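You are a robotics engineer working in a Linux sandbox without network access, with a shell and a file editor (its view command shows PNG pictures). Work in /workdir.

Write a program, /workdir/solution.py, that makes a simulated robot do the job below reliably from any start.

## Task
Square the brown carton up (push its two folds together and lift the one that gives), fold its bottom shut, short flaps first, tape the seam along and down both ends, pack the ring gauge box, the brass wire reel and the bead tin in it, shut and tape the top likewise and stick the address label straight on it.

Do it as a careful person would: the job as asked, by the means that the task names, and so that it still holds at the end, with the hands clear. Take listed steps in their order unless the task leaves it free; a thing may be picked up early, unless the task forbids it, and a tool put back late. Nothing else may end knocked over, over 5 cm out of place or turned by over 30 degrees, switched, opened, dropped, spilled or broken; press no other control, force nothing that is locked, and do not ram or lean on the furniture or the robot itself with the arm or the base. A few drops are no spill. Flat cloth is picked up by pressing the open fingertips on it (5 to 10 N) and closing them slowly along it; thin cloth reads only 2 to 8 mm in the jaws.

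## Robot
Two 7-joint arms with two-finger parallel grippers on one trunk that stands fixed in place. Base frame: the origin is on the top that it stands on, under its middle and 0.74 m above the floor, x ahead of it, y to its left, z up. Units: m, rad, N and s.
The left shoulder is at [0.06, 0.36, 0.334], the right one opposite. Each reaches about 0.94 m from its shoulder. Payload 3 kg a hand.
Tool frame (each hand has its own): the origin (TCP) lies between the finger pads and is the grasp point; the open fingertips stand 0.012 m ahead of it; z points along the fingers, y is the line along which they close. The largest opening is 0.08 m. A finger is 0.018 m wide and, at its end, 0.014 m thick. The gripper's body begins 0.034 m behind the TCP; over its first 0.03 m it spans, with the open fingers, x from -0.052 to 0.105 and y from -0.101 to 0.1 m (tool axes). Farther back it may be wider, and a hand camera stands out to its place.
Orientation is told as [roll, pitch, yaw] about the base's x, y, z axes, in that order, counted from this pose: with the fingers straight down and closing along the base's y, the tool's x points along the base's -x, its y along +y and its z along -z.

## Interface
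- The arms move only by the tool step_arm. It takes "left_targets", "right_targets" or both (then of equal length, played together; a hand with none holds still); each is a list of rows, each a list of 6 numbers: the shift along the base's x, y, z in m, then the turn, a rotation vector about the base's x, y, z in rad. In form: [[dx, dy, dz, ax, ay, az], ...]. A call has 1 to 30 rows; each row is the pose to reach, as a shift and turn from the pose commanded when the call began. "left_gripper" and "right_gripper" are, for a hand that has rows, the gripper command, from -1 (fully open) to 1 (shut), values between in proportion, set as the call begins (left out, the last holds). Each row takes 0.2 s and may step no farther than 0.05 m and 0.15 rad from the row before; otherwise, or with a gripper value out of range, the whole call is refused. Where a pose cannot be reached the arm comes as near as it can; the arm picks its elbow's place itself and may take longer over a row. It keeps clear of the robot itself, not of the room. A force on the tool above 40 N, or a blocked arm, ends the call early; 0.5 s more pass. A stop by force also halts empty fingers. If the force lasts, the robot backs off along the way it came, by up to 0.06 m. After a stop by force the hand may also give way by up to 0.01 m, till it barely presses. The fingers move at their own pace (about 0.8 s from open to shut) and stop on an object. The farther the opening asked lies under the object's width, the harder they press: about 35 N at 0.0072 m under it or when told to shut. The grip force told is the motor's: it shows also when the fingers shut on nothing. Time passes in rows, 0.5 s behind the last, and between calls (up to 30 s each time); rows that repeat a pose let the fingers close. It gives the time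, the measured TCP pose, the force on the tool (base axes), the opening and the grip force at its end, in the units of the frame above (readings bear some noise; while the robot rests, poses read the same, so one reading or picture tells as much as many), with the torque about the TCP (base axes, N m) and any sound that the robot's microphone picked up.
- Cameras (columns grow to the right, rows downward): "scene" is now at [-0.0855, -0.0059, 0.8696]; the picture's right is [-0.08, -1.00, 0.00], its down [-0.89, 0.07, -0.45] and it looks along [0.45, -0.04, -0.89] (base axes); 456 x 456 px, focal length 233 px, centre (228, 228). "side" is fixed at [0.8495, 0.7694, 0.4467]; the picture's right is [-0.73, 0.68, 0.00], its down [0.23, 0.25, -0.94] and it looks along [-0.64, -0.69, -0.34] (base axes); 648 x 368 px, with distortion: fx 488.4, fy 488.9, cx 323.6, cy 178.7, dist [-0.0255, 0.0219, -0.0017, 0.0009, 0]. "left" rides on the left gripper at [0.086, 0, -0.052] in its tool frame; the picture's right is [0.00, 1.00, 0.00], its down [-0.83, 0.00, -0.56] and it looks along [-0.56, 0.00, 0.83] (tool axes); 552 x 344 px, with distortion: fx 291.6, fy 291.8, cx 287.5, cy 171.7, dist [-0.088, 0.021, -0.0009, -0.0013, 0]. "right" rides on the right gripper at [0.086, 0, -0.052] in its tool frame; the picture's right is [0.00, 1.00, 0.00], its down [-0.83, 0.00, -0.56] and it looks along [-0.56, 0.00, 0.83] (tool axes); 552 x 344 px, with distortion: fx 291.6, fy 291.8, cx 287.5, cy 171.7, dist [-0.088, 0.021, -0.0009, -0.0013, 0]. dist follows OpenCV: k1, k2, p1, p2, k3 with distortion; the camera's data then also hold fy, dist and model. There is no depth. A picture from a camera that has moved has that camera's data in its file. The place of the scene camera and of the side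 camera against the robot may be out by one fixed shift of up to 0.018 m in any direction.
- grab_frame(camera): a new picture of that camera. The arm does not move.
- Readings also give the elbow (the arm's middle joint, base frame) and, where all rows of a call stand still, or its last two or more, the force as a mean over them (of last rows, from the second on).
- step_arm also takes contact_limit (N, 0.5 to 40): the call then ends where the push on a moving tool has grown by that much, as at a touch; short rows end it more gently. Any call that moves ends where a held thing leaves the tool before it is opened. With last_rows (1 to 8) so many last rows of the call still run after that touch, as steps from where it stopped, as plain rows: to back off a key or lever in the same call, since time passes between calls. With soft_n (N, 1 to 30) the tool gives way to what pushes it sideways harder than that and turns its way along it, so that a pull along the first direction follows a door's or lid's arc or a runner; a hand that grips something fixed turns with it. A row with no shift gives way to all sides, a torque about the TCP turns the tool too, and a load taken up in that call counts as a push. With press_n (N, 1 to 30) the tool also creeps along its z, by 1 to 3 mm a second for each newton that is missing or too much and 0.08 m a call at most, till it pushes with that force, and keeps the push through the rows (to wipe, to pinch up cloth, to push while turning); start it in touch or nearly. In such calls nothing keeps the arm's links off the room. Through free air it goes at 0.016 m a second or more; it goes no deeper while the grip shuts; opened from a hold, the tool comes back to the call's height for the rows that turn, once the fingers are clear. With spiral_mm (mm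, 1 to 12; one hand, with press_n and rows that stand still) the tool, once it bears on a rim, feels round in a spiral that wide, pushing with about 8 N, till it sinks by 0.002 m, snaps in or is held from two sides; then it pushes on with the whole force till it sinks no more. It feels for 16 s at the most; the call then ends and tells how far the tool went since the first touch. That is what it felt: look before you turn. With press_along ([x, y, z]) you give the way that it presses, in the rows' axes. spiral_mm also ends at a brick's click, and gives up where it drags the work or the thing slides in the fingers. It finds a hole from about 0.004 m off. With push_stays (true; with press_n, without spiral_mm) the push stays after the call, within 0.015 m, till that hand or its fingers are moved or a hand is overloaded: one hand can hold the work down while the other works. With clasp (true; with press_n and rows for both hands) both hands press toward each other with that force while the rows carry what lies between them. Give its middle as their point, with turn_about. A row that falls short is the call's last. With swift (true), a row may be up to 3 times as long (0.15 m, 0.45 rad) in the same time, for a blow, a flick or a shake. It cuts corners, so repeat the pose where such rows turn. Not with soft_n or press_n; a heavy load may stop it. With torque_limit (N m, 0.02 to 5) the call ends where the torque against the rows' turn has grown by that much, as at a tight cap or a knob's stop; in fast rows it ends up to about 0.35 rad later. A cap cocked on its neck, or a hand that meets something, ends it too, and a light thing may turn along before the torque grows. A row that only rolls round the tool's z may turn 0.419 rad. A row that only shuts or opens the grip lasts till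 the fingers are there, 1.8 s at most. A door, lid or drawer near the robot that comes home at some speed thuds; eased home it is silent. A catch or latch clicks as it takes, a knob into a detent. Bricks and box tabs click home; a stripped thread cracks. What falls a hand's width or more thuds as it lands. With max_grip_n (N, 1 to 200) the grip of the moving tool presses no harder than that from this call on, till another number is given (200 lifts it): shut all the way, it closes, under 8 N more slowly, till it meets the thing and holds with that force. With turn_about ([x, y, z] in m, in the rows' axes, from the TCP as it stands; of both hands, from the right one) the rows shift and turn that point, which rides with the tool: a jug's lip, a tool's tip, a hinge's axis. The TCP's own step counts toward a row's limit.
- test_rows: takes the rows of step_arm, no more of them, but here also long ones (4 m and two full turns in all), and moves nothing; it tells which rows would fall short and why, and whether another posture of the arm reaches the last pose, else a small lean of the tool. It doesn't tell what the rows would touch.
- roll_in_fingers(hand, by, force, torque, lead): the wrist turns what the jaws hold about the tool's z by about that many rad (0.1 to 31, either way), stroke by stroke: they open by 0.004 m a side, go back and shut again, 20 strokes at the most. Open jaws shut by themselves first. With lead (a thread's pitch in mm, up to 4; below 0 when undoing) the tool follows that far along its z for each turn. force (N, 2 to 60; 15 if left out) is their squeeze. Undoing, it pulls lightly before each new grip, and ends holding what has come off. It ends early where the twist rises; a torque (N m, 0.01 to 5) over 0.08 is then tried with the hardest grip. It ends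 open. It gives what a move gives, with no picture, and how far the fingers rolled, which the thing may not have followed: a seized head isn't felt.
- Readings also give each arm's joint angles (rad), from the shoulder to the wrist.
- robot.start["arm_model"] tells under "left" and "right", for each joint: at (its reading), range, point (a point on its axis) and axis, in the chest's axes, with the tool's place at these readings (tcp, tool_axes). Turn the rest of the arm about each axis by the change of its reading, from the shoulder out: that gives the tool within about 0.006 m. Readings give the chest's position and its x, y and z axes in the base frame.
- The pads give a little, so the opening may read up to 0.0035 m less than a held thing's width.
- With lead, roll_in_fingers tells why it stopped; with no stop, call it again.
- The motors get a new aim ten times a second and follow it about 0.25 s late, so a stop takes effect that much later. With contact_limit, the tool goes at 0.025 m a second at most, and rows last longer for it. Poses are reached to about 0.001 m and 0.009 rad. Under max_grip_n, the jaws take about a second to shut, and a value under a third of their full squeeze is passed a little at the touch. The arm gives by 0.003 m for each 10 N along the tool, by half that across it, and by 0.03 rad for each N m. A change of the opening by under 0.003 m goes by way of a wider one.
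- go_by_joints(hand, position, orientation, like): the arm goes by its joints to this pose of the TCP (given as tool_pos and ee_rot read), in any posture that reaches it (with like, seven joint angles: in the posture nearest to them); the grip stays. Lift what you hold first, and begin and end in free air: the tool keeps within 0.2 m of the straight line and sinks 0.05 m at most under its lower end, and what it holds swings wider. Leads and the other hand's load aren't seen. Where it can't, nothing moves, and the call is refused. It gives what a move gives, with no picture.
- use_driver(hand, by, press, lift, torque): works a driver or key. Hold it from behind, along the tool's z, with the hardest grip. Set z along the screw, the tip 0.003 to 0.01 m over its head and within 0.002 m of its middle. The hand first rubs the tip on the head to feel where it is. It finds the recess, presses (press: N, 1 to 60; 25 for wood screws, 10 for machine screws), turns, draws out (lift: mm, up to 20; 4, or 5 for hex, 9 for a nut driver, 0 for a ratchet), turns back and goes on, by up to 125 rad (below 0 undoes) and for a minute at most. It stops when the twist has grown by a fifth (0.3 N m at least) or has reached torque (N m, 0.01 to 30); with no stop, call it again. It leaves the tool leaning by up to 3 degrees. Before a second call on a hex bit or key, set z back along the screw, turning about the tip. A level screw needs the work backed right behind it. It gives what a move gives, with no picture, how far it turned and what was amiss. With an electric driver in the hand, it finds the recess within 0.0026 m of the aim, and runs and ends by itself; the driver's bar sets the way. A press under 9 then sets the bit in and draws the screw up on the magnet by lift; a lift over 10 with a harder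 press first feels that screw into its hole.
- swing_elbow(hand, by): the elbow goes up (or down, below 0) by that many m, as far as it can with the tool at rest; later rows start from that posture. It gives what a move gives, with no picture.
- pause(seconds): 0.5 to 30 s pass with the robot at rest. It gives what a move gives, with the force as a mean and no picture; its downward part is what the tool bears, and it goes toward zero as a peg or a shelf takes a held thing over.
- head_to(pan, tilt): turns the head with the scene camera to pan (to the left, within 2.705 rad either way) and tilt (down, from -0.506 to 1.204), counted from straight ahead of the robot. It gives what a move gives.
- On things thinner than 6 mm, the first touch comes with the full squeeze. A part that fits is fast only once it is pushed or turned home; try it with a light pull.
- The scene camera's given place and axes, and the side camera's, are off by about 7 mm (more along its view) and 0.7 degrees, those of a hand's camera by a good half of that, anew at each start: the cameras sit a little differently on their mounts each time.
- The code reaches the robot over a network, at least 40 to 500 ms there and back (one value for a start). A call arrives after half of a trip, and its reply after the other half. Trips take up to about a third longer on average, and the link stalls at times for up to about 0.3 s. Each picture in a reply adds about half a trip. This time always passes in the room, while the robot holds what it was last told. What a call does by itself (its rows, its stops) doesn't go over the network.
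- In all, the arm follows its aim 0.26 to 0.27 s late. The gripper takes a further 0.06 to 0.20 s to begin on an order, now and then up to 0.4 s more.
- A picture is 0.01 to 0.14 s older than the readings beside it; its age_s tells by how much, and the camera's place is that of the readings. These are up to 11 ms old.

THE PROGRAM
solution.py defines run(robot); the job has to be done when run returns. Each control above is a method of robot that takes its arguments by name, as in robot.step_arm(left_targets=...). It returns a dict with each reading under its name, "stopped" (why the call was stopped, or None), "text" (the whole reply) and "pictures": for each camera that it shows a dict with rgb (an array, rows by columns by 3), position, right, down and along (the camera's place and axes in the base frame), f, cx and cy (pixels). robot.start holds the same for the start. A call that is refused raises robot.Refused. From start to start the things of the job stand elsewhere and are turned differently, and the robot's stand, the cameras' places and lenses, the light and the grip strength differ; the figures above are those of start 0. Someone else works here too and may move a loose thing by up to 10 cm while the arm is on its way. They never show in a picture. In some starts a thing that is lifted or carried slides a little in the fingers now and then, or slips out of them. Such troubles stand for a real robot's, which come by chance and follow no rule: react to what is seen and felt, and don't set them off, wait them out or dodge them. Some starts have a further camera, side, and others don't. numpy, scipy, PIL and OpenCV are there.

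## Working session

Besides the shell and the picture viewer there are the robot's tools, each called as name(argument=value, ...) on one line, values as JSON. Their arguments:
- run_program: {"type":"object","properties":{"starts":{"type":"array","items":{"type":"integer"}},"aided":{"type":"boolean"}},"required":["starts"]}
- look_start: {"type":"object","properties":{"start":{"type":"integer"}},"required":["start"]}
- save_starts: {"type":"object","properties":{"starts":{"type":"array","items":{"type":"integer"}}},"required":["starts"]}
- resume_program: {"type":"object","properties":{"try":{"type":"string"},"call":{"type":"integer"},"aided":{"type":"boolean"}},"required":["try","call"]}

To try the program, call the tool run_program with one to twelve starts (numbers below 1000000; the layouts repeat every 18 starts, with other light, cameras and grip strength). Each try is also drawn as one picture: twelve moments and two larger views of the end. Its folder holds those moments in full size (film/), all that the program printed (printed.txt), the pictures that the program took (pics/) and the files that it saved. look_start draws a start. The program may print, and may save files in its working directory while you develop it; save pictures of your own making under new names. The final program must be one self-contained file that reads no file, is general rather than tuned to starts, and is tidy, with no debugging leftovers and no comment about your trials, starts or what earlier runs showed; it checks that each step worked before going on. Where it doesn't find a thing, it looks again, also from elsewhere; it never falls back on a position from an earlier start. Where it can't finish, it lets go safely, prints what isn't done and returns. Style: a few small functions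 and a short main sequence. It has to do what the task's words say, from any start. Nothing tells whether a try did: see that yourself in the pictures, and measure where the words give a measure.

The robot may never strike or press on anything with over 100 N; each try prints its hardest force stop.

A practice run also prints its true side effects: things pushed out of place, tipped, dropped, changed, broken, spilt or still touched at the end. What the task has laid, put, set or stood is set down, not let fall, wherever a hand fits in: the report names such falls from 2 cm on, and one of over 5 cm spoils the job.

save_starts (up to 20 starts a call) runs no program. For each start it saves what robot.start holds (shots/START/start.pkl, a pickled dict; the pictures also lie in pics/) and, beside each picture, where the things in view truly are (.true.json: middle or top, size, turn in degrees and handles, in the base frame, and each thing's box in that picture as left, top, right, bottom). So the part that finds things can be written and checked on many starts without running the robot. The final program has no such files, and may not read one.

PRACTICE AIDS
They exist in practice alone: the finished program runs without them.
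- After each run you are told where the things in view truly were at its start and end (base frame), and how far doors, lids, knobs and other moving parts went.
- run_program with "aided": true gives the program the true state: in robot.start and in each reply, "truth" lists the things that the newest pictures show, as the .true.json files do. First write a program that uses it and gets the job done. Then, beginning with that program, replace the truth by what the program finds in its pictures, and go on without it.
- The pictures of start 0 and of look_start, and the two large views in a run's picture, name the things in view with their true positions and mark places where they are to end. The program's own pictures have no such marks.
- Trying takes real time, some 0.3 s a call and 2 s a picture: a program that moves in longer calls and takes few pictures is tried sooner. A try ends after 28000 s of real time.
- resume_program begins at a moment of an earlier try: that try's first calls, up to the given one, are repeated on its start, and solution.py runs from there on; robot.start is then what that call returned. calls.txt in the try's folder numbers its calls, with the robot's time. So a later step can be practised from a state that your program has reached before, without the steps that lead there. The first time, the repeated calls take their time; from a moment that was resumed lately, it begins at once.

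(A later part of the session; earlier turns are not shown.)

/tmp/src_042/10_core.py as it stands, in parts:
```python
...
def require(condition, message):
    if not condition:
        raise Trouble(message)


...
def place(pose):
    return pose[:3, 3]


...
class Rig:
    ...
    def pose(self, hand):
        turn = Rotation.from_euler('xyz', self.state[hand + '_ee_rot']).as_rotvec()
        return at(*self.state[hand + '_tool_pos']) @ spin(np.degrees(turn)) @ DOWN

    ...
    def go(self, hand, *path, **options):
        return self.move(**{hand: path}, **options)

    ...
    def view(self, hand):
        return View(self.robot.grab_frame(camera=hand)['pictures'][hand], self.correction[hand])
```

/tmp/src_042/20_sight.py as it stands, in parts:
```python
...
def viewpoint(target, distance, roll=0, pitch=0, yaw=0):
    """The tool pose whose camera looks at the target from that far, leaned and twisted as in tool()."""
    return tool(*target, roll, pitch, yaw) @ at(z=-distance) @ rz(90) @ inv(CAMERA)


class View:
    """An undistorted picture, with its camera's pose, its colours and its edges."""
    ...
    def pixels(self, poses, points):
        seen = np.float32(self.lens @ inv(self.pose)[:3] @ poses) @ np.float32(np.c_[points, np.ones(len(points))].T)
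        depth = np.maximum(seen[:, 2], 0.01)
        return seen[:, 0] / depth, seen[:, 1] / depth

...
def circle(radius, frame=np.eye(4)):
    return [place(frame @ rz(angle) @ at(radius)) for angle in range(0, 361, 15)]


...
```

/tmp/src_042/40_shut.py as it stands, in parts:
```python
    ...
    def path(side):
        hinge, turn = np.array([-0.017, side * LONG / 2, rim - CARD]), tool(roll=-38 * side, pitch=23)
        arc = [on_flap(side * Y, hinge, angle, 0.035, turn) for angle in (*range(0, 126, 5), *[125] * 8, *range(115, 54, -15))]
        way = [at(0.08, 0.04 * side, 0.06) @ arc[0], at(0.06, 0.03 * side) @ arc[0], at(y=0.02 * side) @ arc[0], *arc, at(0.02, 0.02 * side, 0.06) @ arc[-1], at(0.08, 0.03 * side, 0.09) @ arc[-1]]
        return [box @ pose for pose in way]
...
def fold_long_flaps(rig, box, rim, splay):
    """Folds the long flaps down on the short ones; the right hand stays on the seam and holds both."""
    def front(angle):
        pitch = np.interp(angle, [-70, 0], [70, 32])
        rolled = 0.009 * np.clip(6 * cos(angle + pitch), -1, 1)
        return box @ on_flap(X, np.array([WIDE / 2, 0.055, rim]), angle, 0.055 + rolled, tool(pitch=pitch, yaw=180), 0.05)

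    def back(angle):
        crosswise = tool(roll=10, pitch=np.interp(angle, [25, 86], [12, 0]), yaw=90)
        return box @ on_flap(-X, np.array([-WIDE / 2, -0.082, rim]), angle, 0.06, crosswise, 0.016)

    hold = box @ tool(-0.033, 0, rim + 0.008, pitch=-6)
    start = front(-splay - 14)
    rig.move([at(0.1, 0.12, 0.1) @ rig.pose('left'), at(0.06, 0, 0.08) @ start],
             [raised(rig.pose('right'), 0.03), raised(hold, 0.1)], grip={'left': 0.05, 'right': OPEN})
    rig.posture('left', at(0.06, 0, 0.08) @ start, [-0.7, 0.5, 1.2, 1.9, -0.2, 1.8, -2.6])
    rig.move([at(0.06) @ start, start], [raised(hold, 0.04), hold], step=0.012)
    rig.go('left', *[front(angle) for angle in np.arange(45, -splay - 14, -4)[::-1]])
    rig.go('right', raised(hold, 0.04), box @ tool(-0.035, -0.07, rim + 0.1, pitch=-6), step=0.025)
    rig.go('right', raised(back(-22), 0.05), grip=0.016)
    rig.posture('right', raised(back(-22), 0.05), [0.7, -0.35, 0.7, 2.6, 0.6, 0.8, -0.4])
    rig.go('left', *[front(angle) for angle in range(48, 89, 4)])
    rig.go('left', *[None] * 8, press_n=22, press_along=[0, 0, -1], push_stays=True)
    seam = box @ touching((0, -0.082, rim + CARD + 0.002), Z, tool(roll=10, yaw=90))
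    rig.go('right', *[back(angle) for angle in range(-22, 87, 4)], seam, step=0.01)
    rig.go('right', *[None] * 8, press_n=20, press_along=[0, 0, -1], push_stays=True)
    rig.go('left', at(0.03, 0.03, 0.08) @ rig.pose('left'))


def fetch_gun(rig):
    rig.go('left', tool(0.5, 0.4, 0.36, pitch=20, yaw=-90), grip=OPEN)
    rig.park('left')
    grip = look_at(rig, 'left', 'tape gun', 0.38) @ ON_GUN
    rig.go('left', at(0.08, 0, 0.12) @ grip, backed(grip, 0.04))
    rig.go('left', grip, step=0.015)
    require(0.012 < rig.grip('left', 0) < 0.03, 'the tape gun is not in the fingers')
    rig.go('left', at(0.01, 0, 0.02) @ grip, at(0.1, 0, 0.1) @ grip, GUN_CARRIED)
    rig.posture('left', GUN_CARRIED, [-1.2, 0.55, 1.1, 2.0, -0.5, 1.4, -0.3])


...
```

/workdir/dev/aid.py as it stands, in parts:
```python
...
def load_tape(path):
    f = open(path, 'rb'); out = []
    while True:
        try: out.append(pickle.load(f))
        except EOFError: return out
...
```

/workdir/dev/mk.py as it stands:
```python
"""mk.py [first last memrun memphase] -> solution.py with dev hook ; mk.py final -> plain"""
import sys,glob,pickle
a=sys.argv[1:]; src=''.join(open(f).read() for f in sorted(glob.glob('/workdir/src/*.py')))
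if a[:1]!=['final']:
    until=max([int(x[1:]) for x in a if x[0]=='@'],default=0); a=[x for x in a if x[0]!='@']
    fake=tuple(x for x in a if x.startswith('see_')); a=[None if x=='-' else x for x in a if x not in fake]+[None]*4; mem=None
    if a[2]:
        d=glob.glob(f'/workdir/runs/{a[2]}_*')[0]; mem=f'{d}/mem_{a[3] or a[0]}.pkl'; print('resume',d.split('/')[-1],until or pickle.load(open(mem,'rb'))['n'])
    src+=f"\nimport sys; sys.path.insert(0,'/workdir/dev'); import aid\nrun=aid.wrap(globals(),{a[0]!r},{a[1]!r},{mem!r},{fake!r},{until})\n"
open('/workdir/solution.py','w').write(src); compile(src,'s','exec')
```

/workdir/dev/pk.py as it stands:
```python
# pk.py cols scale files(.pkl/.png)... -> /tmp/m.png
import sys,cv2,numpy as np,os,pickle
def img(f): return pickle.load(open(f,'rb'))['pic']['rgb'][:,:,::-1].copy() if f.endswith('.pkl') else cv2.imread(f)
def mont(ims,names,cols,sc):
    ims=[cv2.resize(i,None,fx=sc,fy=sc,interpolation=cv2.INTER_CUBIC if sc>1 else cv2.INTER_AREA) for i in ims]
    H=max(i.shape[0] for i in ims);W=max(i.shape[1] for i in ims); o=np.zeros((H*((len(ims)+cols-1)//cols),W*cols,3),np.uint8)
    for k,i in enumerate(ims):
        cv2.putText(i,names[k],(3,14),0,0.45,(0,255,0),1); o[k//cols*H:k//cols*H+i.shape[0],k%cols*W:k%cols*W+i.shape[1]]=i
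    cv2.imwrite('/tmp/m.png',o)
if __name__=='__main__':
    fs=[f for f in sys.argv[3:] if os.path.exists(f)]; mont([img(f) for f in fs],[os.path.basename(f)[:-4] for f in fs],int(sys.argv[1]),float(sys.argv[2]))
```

```bash
cd /workdir; python - <<'E'
p='/workdir/src/40_shut.py'; s=open(p).read()
s=s.replace("""    rig.go('left', *[front(angle) for angle in range(48, 89, 4)])
""","""    for a in range(48, 89, 8): rig.go('left', front(a))
""")
s=s.replace("""    rig.go('left', *[front(angle) for angle in np.arange(45, -splay - 14, -4)[::-1]])
""","""    for a in (5, 21, 33, 45): rig.go('left', *[front(angle) for angle in range(a - (16 if a < 22 else 8), a + 1, 4)])
""")
s=s.replace("    fetch_gun(rig)\n","    rig.go('left', viewpoint(place(box) + Z * rim, 0.3, roll=-35, pitch=20, yaw=-90)); rig.view('left'); rig.view('right'); require(False, 'stop')\n    fetch_gun(rig)\n")
open(p,'w').write(s)
E
python dev/mk.py - shut_bottom see_fold_long_flaps; cp /tmp/src_042/40_shut.py src/
```

```text
(no output)
```

run_program(starts=[65,66,52], aided=true)

```text
start 65: the program ran to its end; ended at 179 s after 103 calls; force stops 0; side effects: kit carton back bottom is still touched; kit carton front bottom is still touched; picture: runs/043_start65/film.png
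truly, at the start (base frame, m): brown carton middle [0.156, 0.158, 0.002], turned 60.0 degrees; ring gauge box middle [0.204, -0.205, 0.019], turned 148.0 degrees; brown carton inside top [0.195, 0.136, 0.079], turned 60.0 degrees; brass wire reel middle [0.285, -0.156, 0.017], turned 148.0 degrees; bead tin middle [0.212, -0.11, 0.018], turned 148.0 degrees; address label middle [0.04, -0.133, 0.075], turned 83.0 degrees; brown carton right bottom flap middle [0.321, 0.27, 0.004], turned to -0.0 degrees (shut 90.0, open 0.0); brown carton back bottom flap middle [0.309, 0.242, 0.011], turned to 0.0 degrees (shut 90.0, open 0.0); brown carton back wall middle [0.232, 0.287, 0.011], turned to 178.0 degrees (shut 90.0, open 0.0); picking tray middle [0.228, -0.167, 0.006], turned 148.0 degrees; brown carton front bottom flap middle [0.233, 0.113, 0.002], turned to 0.0 degrees (shut 90.0, open 0.0); brown carton back top flap middle [0.156, 0.332, 0.011], turned to 0.0 degrees (shut 90.0, open 0.0); brown carton left bottom flap middle [0.214, 0.089, 0.008], turned to 0.0 degrees (shut 90.0, open 0.0)
truly, at the end (base frame, m): brown carton middle [0.353, 0.116, 0.126], turned 80.0 degrees; ring gauge box middle [0.204, -0.205, 0.019], turned 148.0 degrees; brown carton inside top [0.277, 0.129, 0.171], turned 80.0 degrees; brass wire reel middle [0.285, -0.156, 0.017], turned 148.0 degrees; bead tin middle [0.212, -0.11, 0.018], turned 148.0 degrees; address label middle [0.04, -0.133, 0.075], turned 83.0 degrees; brown carton left bottom flap middle [0.267, 0.065, 0.173], turned to 90.0 degrees (shut 90.0, open 0.0); brown carton left wall middle [0.259, 0.027, 0.126], turned to 87.4 degrees (shut 90.0, open 0.0); brown carton front bottom flap middle [0.315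, 0.123, 0.177], turned to 90.3 degrees (shut 90.0, open 0.0); brown carton back bottom flap middle [0.24, 0.142, 0.177], turned to 90.3 degrees (shut 90.0, open 0.0); brown carton back wall middle [0.203, 0.149, 0.126], turned to 92.6 degrees (shut 90.0, open 0.0); brown carton right bottom flap middle [0.288, 0.2, 0.173], turned to 90.0 degrees (shut 90.0, open 0.0); brown carton left top flap middle [0.259, 0.027, 0.041], turned to 0.0 degrees (shut 90.0, open 0.0); brown carton front top flap middle [0.351, 0.116, 0.038], turned to 2.9 degrees (shut 90.0, open 0.0); brown carton back top flap middle [0.204, 0.149, 0.038], turned to 1.9 degrees (shut 90.0, open 0.0); brown carton right wall middle [0.296, 0.238, 0.126], turned to 87.4 degrees (shut 90.0, open 0.0)
truly, parts that move: brown carton right bottom flap turns from 90 (shut) to 0 (open) degrees: -0 at the start, -0 to 92.7 on the way, 90 at the end; brown carton back bottom flap turns from 90 (shut) to 0 (open) degrees: 0 at the start, -0.7 to 90.3 on the way, 90.3 at the end; brown carton back wall turns from 90 (shut) to 0 (open) degrees: 178 at the start, 45 to 178 on the way, 92.6 at the end; brown carton front bottom flap turns from 90 (shut) to 0 (open) degrees: 0 at the start, -2 to 90.3 on the way, 90.3 at the end; brown carton back top flap turns from 90 (shut) to 0 (open) degrees: 0 at the start, 0 to 9.4 on the way, 1.9 at the end; brown carton left bottom flap turns from 90 (shut) to 0 (open) degrees: 0 at the start, 0 to 92.5 on the way, 90 at the end; brown carton left wall turns from 90 (shut) to 0 (open) degrees: 2 at the start, 2 to 135 on the way, 87.4 at the end; brown carton front top flap turns from 90 (shut) to 0 (open) degrees: 0 at the start, -4.2 to 2.9 on the way, 2.9 at the end
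survey@0 square_up@5 shut_bottom@46 FAILED at call 101: Trouble('stop') require:26 <- shut_and_tape:718 <- shut_bottom:727 <- run:83
   [103] final backb=90 backt=2 backW=93 frontb=90 frontt=3 leftb=90 leftt=0 leftW=87 rightb=90 rightW=87 tin/148 ([0.353, 0.116, 0.126], 80.0, 90) ([0.277, 0.129, 0.171], 80.0)

start 66: the program ran to its end; ended at 193 s after 97 calls; force stops 0; side effects: kit carton back bottom is still touched; kit carton front bottom is still touched; picture: runs/043_start66/film.png
truly, at the start (base frame, m): ring gauge box middle [0.215, -0.108, 0.019], turned 2.0 degrees; brown carton inside top [0.198, 0.079, 0.079], turned 56.0 degrees; brass wire reel middle [0.175, -0.194, 0.017], turned 2.0 degrees; bead tin middle [0.261, -0.192, 0.018], turned 2.0 degrees; address label middle [0.038, -0.181, 0.075], turned 84.0 degrees; brown carton right bottom flap middle [0.332, 0.205, 0.004], turned to -0.0 degrees (shut 90.0, open 0.0); brown carton back bottom flap middle [0.318, 0.178, 0.011], turned to 0.0 degrees (shut 90.0, open 0.0); picking tray middle [0.216, -0.153, 0.006], turned 2.0 degrees; brown carton right wall middle [0.261, 0.253, 0.004], turned to 2.0 degrees (shut 90.0, open 0.0)
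truly, at the end (base frame, m): brown carton middle [0.349, 0.13, 0.126], turned 81.0 degrees; ring gauge box middle [0.215, -0.108, 0.019], turned 2.0 degrees; brown carton inside top [0.273, 0.142, 0.171], turned 81.0 degrees; brass wire reel middle [0.175, -0.194, 0.017], turned 2.0 degrees; bead tin middle [0.261, -0.192, 0.018], turned 2.0 degrees; address label middle [0.038, -0.181, 0.075], turned 84.0 degrees; brown carton left bottom flap middle [0.265, 0.077, 0.173], turned to 90.0 degrees (shut 90.0, open 0.0); brown carton left wall middle [0.257, 0.04, 0.126], turned to 87.4 degrees (shut 90.0, open 0.0); brown carton front bottom flap middle [0.312, 0.136, 0.177], turned to 90.3 degrees (shut 90.0, open 0.0); brown carton back bottom flap middle [0.236, 0.154, 0.177], turned to 90.3 degrees (shut 90.0, open 0.0); brown carton back wall middle [0.199, 0.16, 0.126], turned to 92.6 degrees (shut 90.0, open 0.0); brown carton left top flap middle [0.257, 0.04, 0.041], turned to 0.0 degrees (shut 90.0, open 0.0); brown carton right bottom flap middle [0.283, 0.213, 0.173], turned to 90.0 degrees (shut 90.0, open 0.0); brown carton front top flap middle [0.347, 0.131, 0.038], turned to 3.1 degrees (shut 90.0, open 0.0); brown carton right wall middle [0.29, 0.251, 0.126], turned to 87.4 degrees (shut 90.0, open 0.0); brown carton right top flap middle [0.29, 0.251, 0.042], turned to 0.3 degrees (shut 90.0, open 0.0)
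truly, parts that move: brown carton right bottom flap turns from 90 (shut) to 0 (open) degrees: -0 at the start, -0 to 91.9 on the way, 90 at the end; brown carton back bottom flap turns from 90 (shut) to 0 (open) degrees: 0 at the start, -0.5 to 90.3 on the way, 90.3 at the end; brown carton right wall turns from 90 (shut) to 0 (open) degrees: 2 at the start, 2 to 135 on the way, 87.4 at the end; brown carton back wall turns from 90 (shut) to 0 (open) degrees: 178 at the start, 45 to 178 on the way, 92.6 at the end; brown carton right top flap turns from 90 (shut) to 0 (open) degrees: -0 at the start, -0 to 0.3 on the way, 0.3 at the end; brown carton back top flap turns from 90 (shut) to 0 (open) degrees: 0 at the start, 0 to 10.5 on the way, 0.5 at the end; brown carton front bottom flap turns from 90 (shut) to 0 (open) degrees: 0 at the start, -1.5 to 90.3 on the way, 90.3 at the end; brown carton left bottom flap turns from 90 (shut) to 0 (open) degrees: 0 at the start, 0 to 92 on the way, 90 at the end
survey@0 square_up@5 shut_bottom@40 FAILED at call 95: Trouble('stop') require:26 <- shut_and_tape:718 <- shut_bottom:727 <- run:83
   [97] final backb=90 backt=0 backW=93 frontb=90 frontt=3 leftb=90 leftt=0 leftW=87 rightb=90 rightt=0 rightW=87 tin/2 ([0.349, 0.13, 0.126], 81.0, 90) ([0.273, 0.142, 0.171], 81.0)

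start 52: the program ran to its end; ended at 169 s after 97 calls; force stops 0; side effects: kit carton back bottom is still touched; kit carton front bottom is still touched; picture: runs/043_start52/film.png
truly, at the start (base frame, m): brown carton middle [0.204, 0.135, 0.002], turned 90.0 degrees; ring gauge box middle [0.304, -0.124, 0.019], turned -107.0 degrees; brown carton inside top [0.249, 0.135, 0.079], turned 90.0 degrees; brass wire reel middle [0.235, -0.059, 0.017], turned -107.0 degrees; bead tin middle [0.21, -0.141, 0.018], turned -107.0 degrees; address label middle [0.03, -0.13, 0.075], turned 90.0 degrees; brown carton back bottom flap middle [0.293, 0.285, 0.011], turned to 0.0 degrees (shut 90.0, open 0.0)
truly, at the end (base frame, m): brown carton middle [0.354, 0.12, 0.126], turned 80.0 degrees; ring gauge box middle [0.304, -0.124, 0.019], turned -107.0 degrees; brown carton inside top [0.278, 0.133, 0.171], turned 80.0 degrees; brass wire reel middle [0.235, -0.059, 0.017], turned -107.0 degrees; bead tin middle [0.21, -0.141, 0.018], turned -107.0 degrees; address label middle [0.03, -0.13, 0.075], turned 90.0 degrees; brown carton left bottom flap middle [0.268, 0.069, 0.173], turned to 90.0 degrees (shut 90.0, open 0.0); brown carton left wall middle [0.26, 0.031, 0.126], turned to 87.4 degrees (shut 90.0, open 0.0); brown carton front bottom flap middle [0.316, 0.126, 0.177], turned to 90.3 degrees (shut 90.0, open 0.0); brown carton back bottom flap middle [0.241, 0.146, 0.177], turned to 90.3 degrees (shut 90.0, open 0.0); brown carton back wall middle [0.204, 0.153, 0.126], turned to 92.6 degrees (shut 90.0, open 0.0); brown carton right bottom flap middle [0.289, 0.204, 0.173], turned to 90.0 degrees (shut 90.0, open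 0.0); brown carton left top flap middle [0.26, 0.031, 0.041], turned to 0.0 degrees (shut 90.0, open 0.0); brown carton front top flap middle [0.351, 0.12, 0.038], turned to 4.4 degrees (shut 90.0, open 0.0); brown carton right wall middle [0.297, 0.242, 0.126], turned to 87.4 degrees (shut 90.0, open 0.0); brown carton right top flap middle [0.298, 0.241, 0.041], turned to 0.5 degrees (shut 90.0, open 0.0)
truly, parts that move: brown carton back bottom flap turns from 90 (shut) to 0 (open) degrees: 0 at the start, -0.2 to 90.3 on the way, 90.3 at the end; brown carton back wall turns from 90 (shut) to 0 (open) degrees: 178 at the start, 45 to 178 on the way, 92.6 at the end; brown carton front bottom flap turns from 90 (shut) to 0 (open) degrees: 0 at the start, -2.3 to 90.3 on the way, 90.3 at the end; brown carton left bottom flap turns from 90 (shut) to 0 (open) degrees: 0 at the start, 0 to 91.3 on the way, 90 at the end; brown carton left wall turns from 90 (shut) to 0 (open) degrees: 2 at the start, 2 to 135 on the way, 87.4 at the end; brown carton back top flap turns from 90 (shut) to 0 (open) degrees: 0 at the start, 0 to 6 on the way, 0.3 at the end; brown carton front top flap turns from 90 (shut) to 0 (open) degrees: 0 at the start, -0.7 to 4.4 on the way, 4.4 at the end; brown carton left top flap turns from 90 (shut) to 0 (open) degrees: 0 at the start, 0 to 0 on the way, 0 at the end
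survey@0 square_up@5 shut_bottom@40 FAILED at call 95: Trouble('stop') require:26 <- shut_and_tape:718 <- shut_bottom:727 <- run:83
   [97] final backb=90 backt=0 backW=93 frontb=90 frontt=4 leftb=90 leftt=0 leftW=87 rightb=90 rightt=0 rightW=87 tin/-107 ([0.354, 0.12, 0.126], 80.0, 90) ([0.278, 0.133, 0.171], 80.0)
```

```bash
cd /workdir/runs; for d in 043_start65 043_start66 043_start52; do echo $d; awk '/^-- fold_long/{q=1} q' $d/log.txt | grep -v '] pic' | sed -E 's/ T=.*//; s/ (back|left|right)W=[0-9]+//g; s/(left|right)t=[-0-9]+ //g; s/tin[^)]*\)//' | awk '/^\[/{if(l)print l; l=$0; next} {gsub(/ +/," "); l=l $0} END{print l}' | cut -c1-175 | sed -n '5,22p'; done
```

```text
043_start65
[56] st4 R p=[0.2499 0.1393 0.2846] F=[0.7 0.7 0.6] backb=0 backt=1 frontb=1 leftb=62 rightb=62 ([0.283, 0.13, 0.171], 78.0)
[58] go0 L p=[0.4607 0.1644 0.3213] F=[0.4 0.1 -1.0] backb=0 backt=1 frontb=1 leftb=62 rightb=62 ([0.283, 0.13, 0.171], 78.0)
[60] st12 L p=[0.4005 0.1648 0.2423] F=[0.0 -0.1 -0.4]
[60] st12 R p=[0.2506 0.1404 0.1865] F=[1.0 0.5 4.3] backb=0 backt=2 frontb=1 leftb=92 rightb=92 ([0.283, 0.13, 0.171], 78.0)
[62] st5 L p=[0.38 0.1689 0.2461] F=[1.8 -0.3 0.7] backb=0 backt=2 frontb=4 leftb=92 rightb=92 ([0.282, 0.13, 0.171], 78.0)
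[64] st5 L p=[0.3641 0.1725 0.2441] F=[2.9 0.0 1.1] backb=0 backt=3 frontb=13 frontt=0 leftb=92 rightb=93 ([0.276, 0.129, 0.171], 80.0)
[66] st3 L p=[0.3503 0.1749 0.24] F=[5.4 0.3 5.2] backb=0 backt=5 frontb=25 frontt=-0 leftb=92 rightb=93 ([0.274, 0.13, 0.171], 80.0)
[68] st3 L p=[0.3414 0.1766 0.2338] F=[2.1 -0.8 6.0] backb=0 backt=4 frontb=35 frontt=-0 leftb=92 rightb=93 ([0.274, 0.13, 0.171], 80.0)
[70] st6 R p=[0.2344 0.0713 0.2774] F=[-0.2 0.1 0.3] backb=0 frontb=35 frontt=-0 leftb=88 rightb=82 ([0.273, 0.13, 0.171], 80.0)
[72] st15 R p=[0.1476 0.0718 0.2964] F=[0.9 -0.8 -0.1] backb=0 backt=5 frontb=35 frontt=-0 leftb=88 rightb=82 ([0.273, 0.13, 0.171], 80.0)
[74] go0 R p=[0.1467 0.0709 0.2968] F=[0.9 -1.0 -0.4] backb=0 backt=5 frontb=35 frontt=-0 leftb=88 rightb=82 ([0.273, 0.13, 0.171], 80.0)
[76] st1 L p=[0.3378 0.1774 0.2305] F=[2.1 -1.2 7.3] backb=0 backt=7 frontb=36 frontt=-2 leftb=88 rightb=82 ([0.27, 0.131, 0.171], 80.0)
[78] st1 L p=[0.3322 0.1786 0.2238] F=[1.6 -2.9 9.8] backb=-1 backt=9 frontb=43 frontt=-4 leftb=89 rightb=84 ([0.267, 0.131, 0.171], 80.0)
[80] st1 L p=[0.3283 0.1797 0.2177] F=[0.9 -2.9 7.3] backb=-1 backt=8 frontb=52 frontt=-3 leftb=89 rightb=85 ([0.269, 0.131, 0.171], 80.0)
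[82] st1 L p=[0.3252 0.18 0.212] F=[0.4 -0.2 9.7] backb=-1 backt=7 frontb=59 frontt=-2 leftb=89 rightb=86 ([0.27, 0.131, 0.171], 80.0)
[84] st1 L p=[0.3231 0.1807 0.2065] F=[1.3 -0.3 8.9] backb=-1 backt=6 frontb=69 frontt=-1 leftb=89 rightb=87 ([0.271, 0.131, 0.171], 80.0)
[86] st1 L p=[0.3222 0.1809 0.1992] F=[1.7 -1.4 6.4] backb=-1 backt=6 frontb=81 frontt=-0 leftb=90 rightb=89 ([0.272, 0.131, 0.171], 80.0)
[88] st8 L p=[0.324 0.1803 0.1932] F=[0.3 -0.2 24.5] backb=-1 backt=4 frontb=90 frontt=1 leftb=90 rightb=90 ([0.274, 0.13, 0.171], 80.0)
043_start66
[50] st4 R p=[0.2477 0.1418 0.2844] F=[0.2 1.3 0.2] backb=0 backt=2 frontb=0 leftb=64 rightb=61 ([0.284, 0.14, 0.171], 78.0)
[52] go0 L p=[0.4578 0.1665 0.3215] F=[0.6 0.0 -0.4] backb=0 backt=2 frontb=0 leftb=64 rightb=61 ([0.284, 0.14, 0.171], 78.0)
[54] st13 L p=[0.3984 0.1662 0.2434] F=[0.1 0.5 -0.4]
[54] st13 R p=[0.2488 0.142 0.1866] F=[0.6 -0.6 4.0] backb=0 backt=2 frontb=0 frontt=1 leftb=92 rightb=91 ([0.285, 0.143, 0.171], 77.0)
[56] st5 L p=[0.3781 0.1715 0.2455] F=[2.3 0.2 0.1] backb=0 backt=1 frontb=5 frontt=1 leftb=92 rightb=92 ([0.283, 0.143, 0.172], 78.0)
[58] st5 L p=[0.3589 0.1734 0.2437] F=[3.9 1.0 1.3] backb=0 backt=4 frontb=12 frontt=1 leftb=92 rightb=92 ([0.272, 0.141, 0.171], 80.0)
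[60] st3 L p=[0.3498 0.177 0.24] F=[3.9 -0.3 7.1] backb=0 backt=5 frontb=20 frontt=0 leftb=92 rightb=92 ([0.27, 0.142, 0.171], 81.0)
[62] st3 L p=[0.3365 0.1791 0.2337] F=[2.9 -1.5 5.6] backb=0 backt=5 frontb=34 frontt=0 leftb=92 rightb=92 ([0.27, 0.142, 0.171], 81.0)
[64] st6 R p=[0.2315 0.074 0.2788] F=[0.2 -0.4 0.1] backb=0 backt=6 frontb=33 frontt=-0 leftb=88 rightb=82 ([0.269, 0.142, 0.171], 81.0)
[66] st15 R p=[0.1454 0.0742 0.2963] F=[0.5 -0.4 0.5] backb=0 backt=6 frontb=33 frontt=-0 leftb=88 rightb=81 ([0.269, 0.142, 0.171], 81.0)
[68] go0 R p=[0.1436 0.0739 0.2969] F=[-0.1 0.2 -1.1] backb=0 backt=6 frontb=33 frontt=-0 leftb=88 rightb=81 ([0.269, 0.142, 0.171], 81.0)
[70] st1 L p=[0.3353 0.1795 0.2305] F=[2.2 0.1 7.1] backb=0 backt=6 frontb=35 frontt=-1 leftb=88 rightb=82 ([0.268, 0.142, 0.171], 81.0)
[72] st1 L p=[0.3303 0.1804 0.2247] F=[4.0 -1.9 13.2] backb=-0 backt=10 frontb=38 frontt=-5 leftb=88 rightb=82 ([0.262, 0.143, 0.17], 81.0)
[74] st1 L p=[0.3249 0.1816 0.2178] F=[2.8 -1.9 9.6] backb=-0 backt=10 frontb=48 frontt=-4 leftb=89 rightb=85 ([0.263, 0.143, 0.171], 81.0)
[76] st1 L p=[0.3229 0.1824 0.2116] F=[0.8 -0.2 9.0] backb=-0 backt=6 frontb=58 frontt=-2 leftb=89 rightb=86 ([0.266, 0.143, 0.171], 81.0)
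[78] st1 L p=[0.3216 0.1825 0.2071] F=[1.0 -1.1 10.5] backb=-0 backt=5 frontb=66 frontt=-1 leftb=89 rightb=87 ([0.267, 0.143, 0.171], 81.0)
[80] st1 L p=[0.3192 0.1827 0.1999] F=[0.9 1.4 8.4] backb=-0 backt=4 frontb=79 frontt=-1 leftb=89 rightb=88 ([0.268, 0.143, 0.171], 81.0)
[82] st8 L p=[0.3204 0.1826 0.1932] F=[0.4 2.0 25.0] backb=-0 backt=3 frontb=90 frontt=1 leftb=90 rightb=90 ([0.27, 0.143, 0.171], 81.0)
043_start52
[50] st4 R p=[0.2483 0.1424 0.2837] F=[-0.1 -0.5 -0.7] backb=0 backt=1 frontb=0 leftb=61 rightb=62 ([0.285, 0.135, 0.171], 77.0)
[52] go0 L p=[0.4581 0.1672 0.3213] F=[0.0 -0.3 0.4] backb=0 backt=1 frontb=0 leftb=61 rightb=62 ([0.285, 0.135, 0.171], 77.0)
[54] st13 L p=[0.3982 0.1663 0.2421] F=[-0.7 0.6 0.4]
[54] st13 R p=[0.2488 0.143 0.1873] F=[0.2 -1.0 2.5] backb=0 backt=0 frontb=0 leftb=91 rightb=91 ([0.285, 0.134, 0.171], 77.0)
[56] st5 L p=[0.377 0.1717 0.2468] F=[2.2 0.3 -0.3] backb=0 backt=0 frontb=6 leftb=91 rightb=91 ([0.281, 0.133, 0.172], 78.0)
[58] st5 L p=[0.362 0.174 0.2443] F=[4.1 -1.8 2.7] backb=0 backt=4 frontb=14 frontt=1 leftb=91 rightb=91 ([0.276, 0.132, 0.171], 79.0)
[60] st3 L p=[0.3489 0.1784 0.2402] F=[3.9 -0.8 3.7] backb=0 backt=5 frontb=25 frontt=0 leftb=91 rightb=91 ([0.273, 0.134, 0.171], 80.0)
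[62] st3 L p=[0.3385 0.1795 0.2318] F=[1.0 0.9 6.5] backb=0 backt=5 frontb=37 frontt=0 leftb=91 rightb=91 ([0.273, 0.134, 0.171], 80.0)
[64] st6 R p=[0.2303 0.0753 0.2756] F=[-0.4 0.5 -0.5] backb=0 backt=5 frontb=37 frontt=0 leftb=88 rightb=83 ([0.273, 0.134, 0.171], 80.0)
[66] st15 R p=[0.1451 0.0734 0.2965] F=[-0.7 -1.1 0.6] backb=0 backt=5 frontb=37 frontt=-0 leftb=88 rightb=83 ([0.273, 0.134, 0.171], 80.0)
[68] go0 R p=[0.1447 0.0744 0.2969] F=[-0.1 0.0 0.5] backb=0 backt=5 frontb=37 frontt=-0 leftb=88 rightb=83 ([0.273, 0.134, 0.171], 80.0)
[70] st1 L p=[0.3361 0.18 0.2307] F=[1.8 -1.4 5.6] backb=0 backt=6 frontb=38 frontt=-0 leftb=88 rightb=83 ([0.271, 0.134, 0.171], 80.0)
[72] st1 L p=[0.3296 0.1814 0.2232] F=[-0.5 -2.2 9.8] backb=-0 backt=6 frontb=48 frontt=-0 leftb=89 rightb=84 ([0.271, 0.134, 0.171], 80.0)
[74] st1 L p=[0.3245 0.1823 0.2175] F=[0.8 -0.6 7.3] backb=-0 backt=6 frontb=55 frontt=-1 leftb=89 rightb=86 ([0.271, 0.134, 0.171], 80.0)
[76] st1 L p=[0.3226 0.1827 0.2126] F=[1.0 -0.1 10.2] backb=-0 backt=5 frontb=62 frontt=0 leftb=89 rightb=86 ([0.272, 0.134, 0.171], 80.0)
[78] st1 L p=[0.3212 0.1836 0.2071] F=[-0.3 -3.2 7.7] backb=-0 backt=4 frontb=71 frontt=1 leftb=89 rightb=88 ([0.274, 0.134, 0.171], 80.0)
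[80] st1 L p=[0.3198 0.1838 0.1981] F=[0.1 -1.2 7.2] backb=-0 backt=3 frontb=84 frontt=2 leftb=90 rightb=89 ([0.274, 0.134, 0.171], 80.0)
[82] st8 L p=[0.3216 0.1833 0.1933] F=[-0.7 0.6 20.9] backb=-0 backt=2 frontb=90 frontt=3 leftb=90 rightb=90 ([0.276, 0.134, 0.171], 80.0)
```

```bash
cd /workdir; python - <<'E'
p='/workdir/src/40_shut.py'; s=open(p).read()
s=s.replace("np.arange(45, -splay - 14, -4)","np.arange(68, -splay - 14, -4)").replace("range(48, 89, 4)])\n    rig.go('left', *[None]","range(72, 89, 4)])\n    rig.go('left', *[None]")
open(p,'w').write(s)
E
cd dev; python dry.py 0,13 shut_bottom,shut_top | cut -c1-200; cd ../runs; python ../dev/pk.py 2 1 043_start66/p09[45]*.pkl 043_start52/p09[45]*.pkl; ls 043_start66/p09*
```

```text
== 0 shut_bottom
== 0 shut_top
fold_long_flaps:629 LINKS 0.033 l4-l7
hold_back_flap:709 right posture [ 0.5  0.   0.6  2.6 -0.   0.6  1.3] -> [-0.5 -0.5  1.6  2.5  0.7  0.7  0.8]
== 13 shut_bottom
fold_short_flaps:613 L m=0.02(j4) gap=0.051 cam-l1 q=[0.2 -0.6 0.1 3.0 0.7 1.3 -0.5]
fold_short_flaps:613 L m=0.01(j4) gap=0.050 l5b-l2 q=[0.1 -0.5 0.0 2.7 0.5 1.5 -0.5]
== 13 shut_top
fold_short_flaps:613 L m=-0.00(j4) gap=0.033 l5b-l2 q=[0.4 -0.3 -0.1 3.0 0.8 1.0 -0.7]
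fold_short_flaps:613 L m=-0.00(j4) gap=0.033 l5b-l2 q=[0.3 -0.4 -0.2 2.8 0.5 1.3 -0.5]
fold_long_flaps:632 R m=0.04(j7) gap=0.089 box-l5b q=[0.5 0.4 0.8 2.3 -0.7 0.7 2.0]
fold_long_flaps:633 LINKS 0.031 l7-l6
043_start66/p091_shut_bottom_scene.pkl
043_start66/p092_shut_bottom_scene.pkl
043_start66/p094_shut_bottom_left.pkl
043_start66/p095_shut_bottom_right.pkl
043_start66/p096_shut_bottom_scene.pkl
043_start66/p097_shut_bottom_side.pkl
```

View /tmp/m.png

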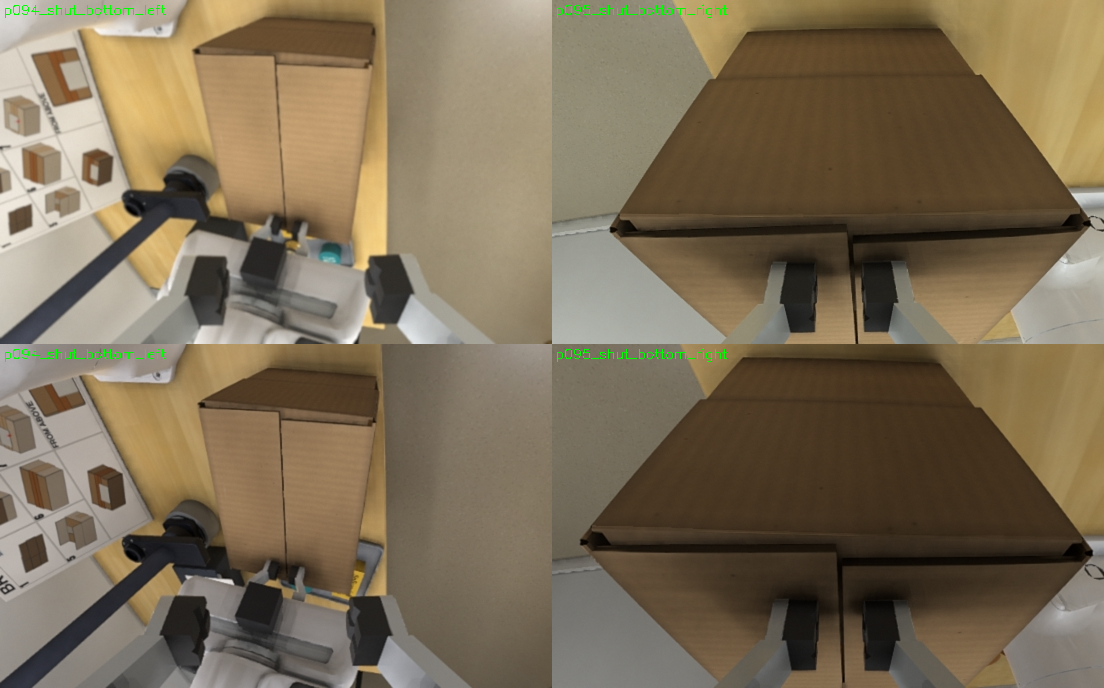

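```bash
cd /workdir/dev; ls; cat > off.py <<'E'
"""offline helpers on stored runs"""
import glob,pickle,re,numpy as np,cv2,os
np.set_printoptions(precision=4,suppress=True,linewidth=200)
G={}; exec(compile(''.join(open(f).read() for f in sorted(glob.glob('/workdir/src/*.py'))),'src','exec'),G)
globals().update({k:v for k,v in G.items() if k[0]!='_'})
def mem(d,ph): return pickle.load(open(f'{d}/mem_{ph}.pkl','rb'))['vars']
def pics(d,ph,cam): return sorted(glob.glob(f'{d}/p*_{ph}_{cam}.pkl'))
def load(f):
    r=pickle.load(open(f,'rb')); d=os.path.dirname(f); h=f[:-4].split('_')[-1]; v=View(r['pic'],mem(d,'square_up')['correction'][h])
    v.rgb=cv2.undistort(r['pic']['rgb'],v.lens,np.array(r['pic']['dist'])); v.T={t['name']:t for t in r['truth'] or []}; v.state=r['state']; return v
def draw(v,pose,model,scale=2):
    im=cv2.resize(v.rgb,None,fx=scale,fy=scale)
    for n,w,p in model:
        u,vv=v.pixels(pose[None],p[:,:3])
        for a,b in zip(u[0],vv[0]): cv2.circle(im,(int(a*scale),int(b*scale)),1,(255,0,0) if n=='edges' else (0,0,255),-1)
    return im
def sheet(ims,cols):
    ims=ims+[0*ims[0]]*(-len(ims)%cols); cv2.imwrite('/tmp/m.png',np.vstack([np.hstack(ims[i:i+cols]) for i in range(0,len(ims),cols)])[...,::-1])
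E
python - <<'E'
from off import *
ims=[]
for d,ph in (('042_start54','turn_over'),('042_start66','turn_over'),('042_start60','stick_label')):
    d='../runs/'+d
    for c in ('left','right'): ims.append(load(pics(d,ph,c)[0]).rgb)
sheet(ims,2)
E
```

```text
L.sh
__pycache__
aid.py
box.py
calib.py
crop.py
data.py
dry.py
drypack.py
ev.py
ev2.py
ev3.py
fit.py
geo.py
kin.py
lib.py
mk.py
mont.py
opt1.py
opt2.py
pk.py
sight.py
vis.py
```

View /tmp/m.png

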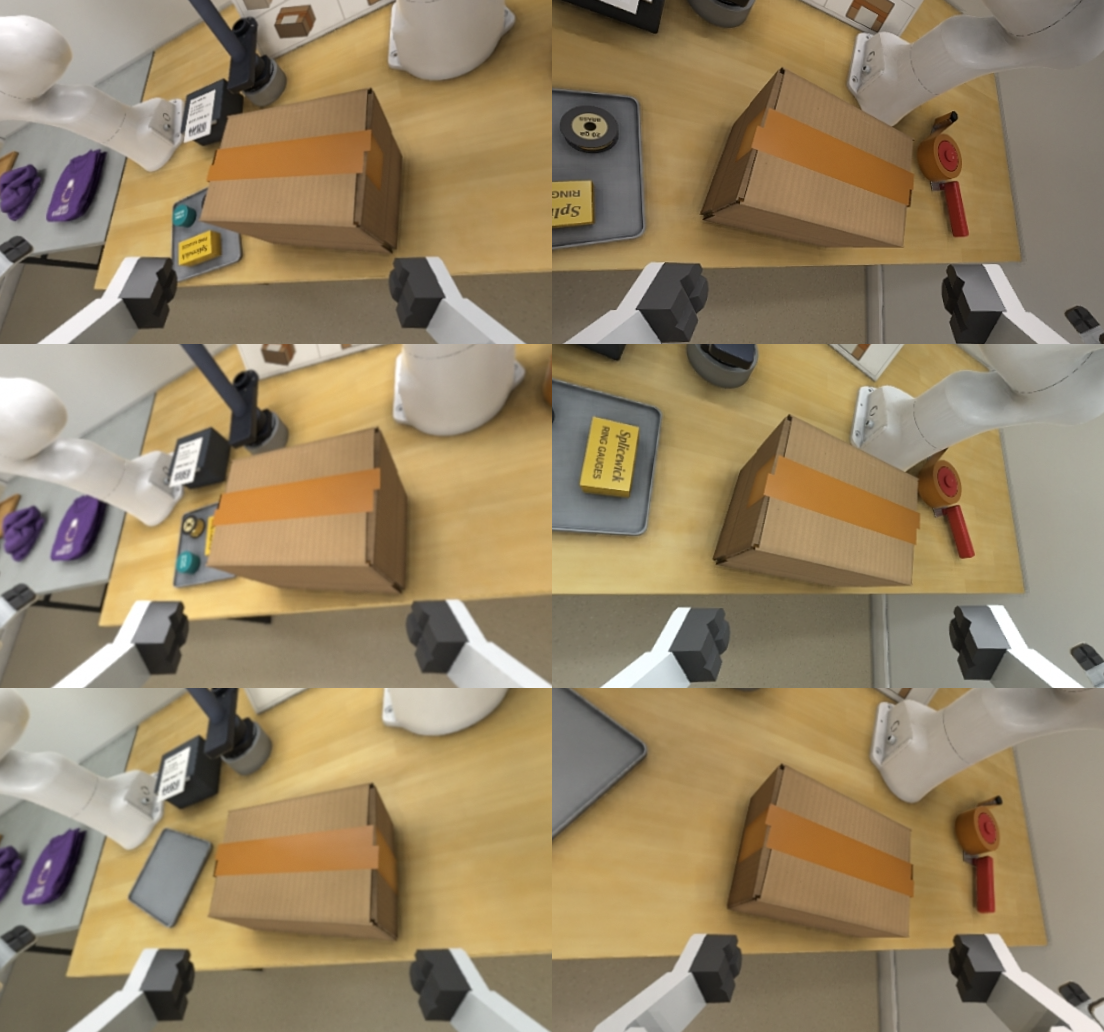

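```bash
cd /workdir/runs; python - <<'E'
import sys; sys.path.insert(0,'../dev'); import aid
t=aid.load_tape('042_start67/tape.pkl')
for n,nm,r in t:
    if isinstance(r,dict) and ('rip' in r.get('text','') and 'heard' in r['text']): print([k for k in r]); print(r['text'][-700:]); break
for n,nm,r in t:
    if isinstance(r,dict) and 'left the tool' in (r.get('stopped') or ''): print(n,r['stopped']); print(r['text'][-500:])
E
for d in 042_start54 042_start55 042_start56 042_start60 042_start66 042_start67; do echo $d; grep -E 'fit (glance|best_place) (ring|bead|brass|tape|addr)' $d/log.txt | awk '{print $3,$(NF-8),$(NF-7),$NF}' | tr -d '[,' | tr '\n' ';'; echo; done
```

```text
['stopped', 'text', 'time', 'left_tool_pos', 'left_ee_rot', 'left_contact_force', 'left_torque', 'left_opening', 'left_grasp_force', 'left_joint angles', 'left_elbow', 'right_tool_pos', 'right_ee_rot', 'right_contact_force', 'right_still pressing with', 'right_torque', 'right_opening', 'right_grasp_force', 'right_joint angles', 'right_elbow', "left joints allow a turn about the tool's z of", 'chest position', 'chest axes', 'heard', 'truth', 'pictures']
0.59, -0.13, -0.01]
left_opening: 0.0227
left_grasp_force: 23.3
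left_joint angles: [-1.614, 1.131, 1.705, 2.377, -0.232, 2.183, -2.808]
left_elbow: [0.1301, 0.6442, 0.4779]
right_tool_pos: [0.2191, 0.0563, 0.1916]
right_ee_rot: [-0.002, -0.175, 1.353]
right_contact_force: [-0.9, -2.5, 18.8]
right_still pressing with: 20
right_torque: [-0.17, 0.1, 0.0]
right_opening: 0.0161
right_grasp_force: 0.2
right_joint angles: [0.571, -0.145, 0.667, 2.676, 0.264, 0.419, -0.344]
right_elbow: [0.0474, -0.3052, 0.6555]
left joints allow a turn about the tool's z of: [1.222, -5.76]
chest position: [0.0002, -0.0002, 0.334]
chest axes: [[1.0, 0.0, 0.0001], [0.0, 1.0, 0.0], [-0.0001, 0.0, 1.0]]
heard: rip, rip
191 stopped in row 7 (right hand): the held thing left the tool; the commanded pose is now the measured one
8]
right_contact_force: [0.3, 0.3, 0.0]
right_torque: [0.01, -0.03, -0.01]
right_opening: 0.0
right_grasp_force: 17.1
right_joint angles: [0.449, -0.365, 0.454, 2.674, 0.185, 1.464, -0.04]
right_elbow: [0.0039, -0.3457, 0.6599]
right joints allow a turn about the tool's z of: [2.793, -3.84]
chest position: [0.0002, -0.0002, 0.334]
chest axes: [[1.0, 0.0, 0.0], [0.0, 1.0, 0.0], [0.0, 0.0, 1.0]]
stopped in row 7 (right hand): the held thing left the tool; the commanded pose is now the measured one
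042_start54
tape 0.0664 0.5545 0.89;tape 0.1626 -0.1292 0.14;address 0.0547 -0.1301 0.40;address 0.0795 -0.1304 0.95;tape 0.0654 0.5569 0.83;ring 0.3342 -0.1337 0.83;bead 0.2671 -0.2025 0.97;brass 0.2399 -0.1202 0.91;ring 0.3339 -0.134 1.05;bead 0.2669 -0.2026 0.96;brass 0.2396 -0.1204 0.91;bead 0.2669 -0.2027 0.98;brass 0.2396 -0.1206 0.91;brass 0.2406 -0.1205 0.98;tape 0.0677 0.5562 0.83;address 0.0801 -0.1305 1.09;
042_start55
tape 0.0644 0.5584 0.90;tape 0.537 -0.0831 0.11;address 0.0777 -0.1128 0.50;address 0.0755 -0.1266 0.85;tape 0.0654 0.5587 0.85;brass 0.2747 -0.2323 0.84;ring 0.3227 -0.15 0.70;bead 0.361 -0.2379 0.94;ring 0.3244 -0.1516 0.94;brass 0.2745 -0.2323 0.85;bead 0.3612 -0.238 0.94;bead 0.3624 -0.2407 0.90;brass 0.275 -0.2323 0.85;brass 0.2767 -0.2344 0.92;tape 0.0659 0.5599 0.85;address 0.0785 -0.1289 0.94;
042_start56
tape 0.0664 0.5586 0.90;tape -0.0471 -0.0969 0.11;address 0.081 -0.1095 0.53;address 0.078 -0.1319 0.94;tape 0.067 0.5595 0.87;bead 0.2251 -0.2782 0.96;brass 0.204 -0.1946 0.88;ring 0.2974 -0.2148 0.88;ring 0.2989 -0.213 0.98;bead 0.2253 -0.2781 0.96;brass 0.2041 -0.1943 0.88;bead 0.2265 -0.2765 0.89;brass 0.2036 -0.1942 0.89;brass 0.2055 -0.1932 0.88;tape 0.0691 0.5626 0.87;address 0.079 -0.1312 1.02;
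042_start60
tape 0.0599 0.6412 0.87;tape 0.281 -0.1289 0.16;address 0.0207 -0.1295 0.44;address 0.0418 -0.1465 0.92;tape 0.0594 0.6418 0.84;brass 0.213 -0.1446 0.88;ring 0.2695 -0.2214 0.89;bead 0.1735 -0.2212 0.94;ring 0.2709 -0.2204 1.00;brass 0.213 -0.1444 0.87;bead 0.1736 -0.2211 0.93;bead 0.1748 -0.2204 0.90;brass 0.2132 -0.1448 0.87;brass 0.2146 -0.1442 0.96;tape 0.061 0.6432 0.85;address 0.0429 -0.1467 1.01;
042_start66
tape 0.0017 0.53 0.86;tape -0.0466 -0.2512 0.11;address 0.1012 0.3116 0.30;address 0.0377 -0.181 0.98;tape 0.0006 0.5314 0.82;bead 0.2613 -0.1915 0.98;brass 0.1749 -0.1942 0.89;ring 0.2146 -0.1077 0.79;ring 0.2149 -0.1085 1.05;bead 0.2613 -0.1914 0.97;brass 0.1749 -0.1941 0.90;bead 0.2614 -0.1923 0.96;brass 0.1751 -0.1945 0.89;brass 0.1754 -0.195 0.87;tape 0.0015 0.531 0.82;address 0.0385 -0.1813 1.07;
042_start67
tape -0.0345 0.5869 0.89;tape -0.0186 -0.0865 0.12;address 0.0122 -0.1237 0.33;address 0.0105 -0.173 0.94;tape -0.0371 0.5915 0.87;bead 0.2169 -0.1959 0.94;ring 0.1966 -0.1024 0.72;brass 0.1337 -0.1742 0.85;ring 0.1958 -0.1018 0.88;bead 0.2167 -0.1963 0.94;brass 0.1335 -0.1743 0.86;bead 0.2164 -0.195 0.90;brass 0.1338 -0.1739 0.85;brass 0.1335 -0.1731 0.78;
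```

```bash
cd /workdir/dev; python - <<'E'
from off import *
for d in ('042_start54','042_start67','043_start66'):
  for c in ('left','right'):
    out=[]
    for f in sorted(glob.glob(f'../runs/{d}/p*_{c}.pkl')):
        v=load(f); rgb=cv2.GaussianBlur(v.rgb.astype(np.float32),(0,0),.8); tone=np.log(rgb+6)@np.float32([[1,0,0],[-1,1,1],[0,-1,0]])
        out.append(os.path.basename(f)[1:4]+str(np.round((tone-v.tone)[0,0].astype(float),2).tolist()).replace(' ','').replace('0.','.'))
    print(d,c,' '.join(out))
E
```

```text
042_start54 left 002[.19,.46,5.13] 004[.19,.46,5.1] 007[.19,.46,5.1] 013[.19,.46,5.14] 042[.19,.46,4.95] 067[.19,.46,4.98] 107[.19,.46,5.07] 145[.19,.45,5.05] 196[.19,.46,5.02] 222[.19,.45,5.06] 262[.19,.46,5.02]
042_start54 right 003[.17,.43,5.08] 005[.17,.44,5.06] 043[.2,.46,4.86] 108[.2,.47,4.92] 146[.19,.45,4.87] 150[.18,.45,5.08] 152[.2,.49,4.95] 165[.18,.45,5.04] 167[.19,.45,5.01] 180[.18,.45,5.02] 182[.21,.5,4.86] 197[.19,.45,4.92] 263[.19,.45,4.96] 267[.19,.46,4.97]
042_start67 left 002[.14,.48,5.24] 004[.15,.48,5.22] 007[.15,.48,5.24] 013[.16,.48,5.21] 019[.16,.48,5.24] 048[.16,.47,5.17] 073[.16,.48,5.19] 112[.16,.48,5.22] 150[.17,.47,5.18]
042_start67 right 003[.16,.47,5.28] 005[.16,.48,5.22] 049[.18,.49,5.16] 113[.18,.5,5.15] 151[.18,.49,5.16] 155[.16,.48,5.13] 157[.18,.51,5.12] 171[.16,.48,5.21] 173[.17,.49,5.19] 186[.16,.48,5.22] 188[.19,.51,5.11]
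043_start66 left 002[.17,.46,5.29] 004[.17,.46,5.27] 007[.18,.46,5.24] 013[.17,.45,5.22] 042[.18,.45,5.16] 094[.18,.46,5.22]
043_start66 right 003[.11,.42,5.33] 005[.12,.42,5.32] 043[.14,.45,5.16] 095[.16,.45,4.92]
```

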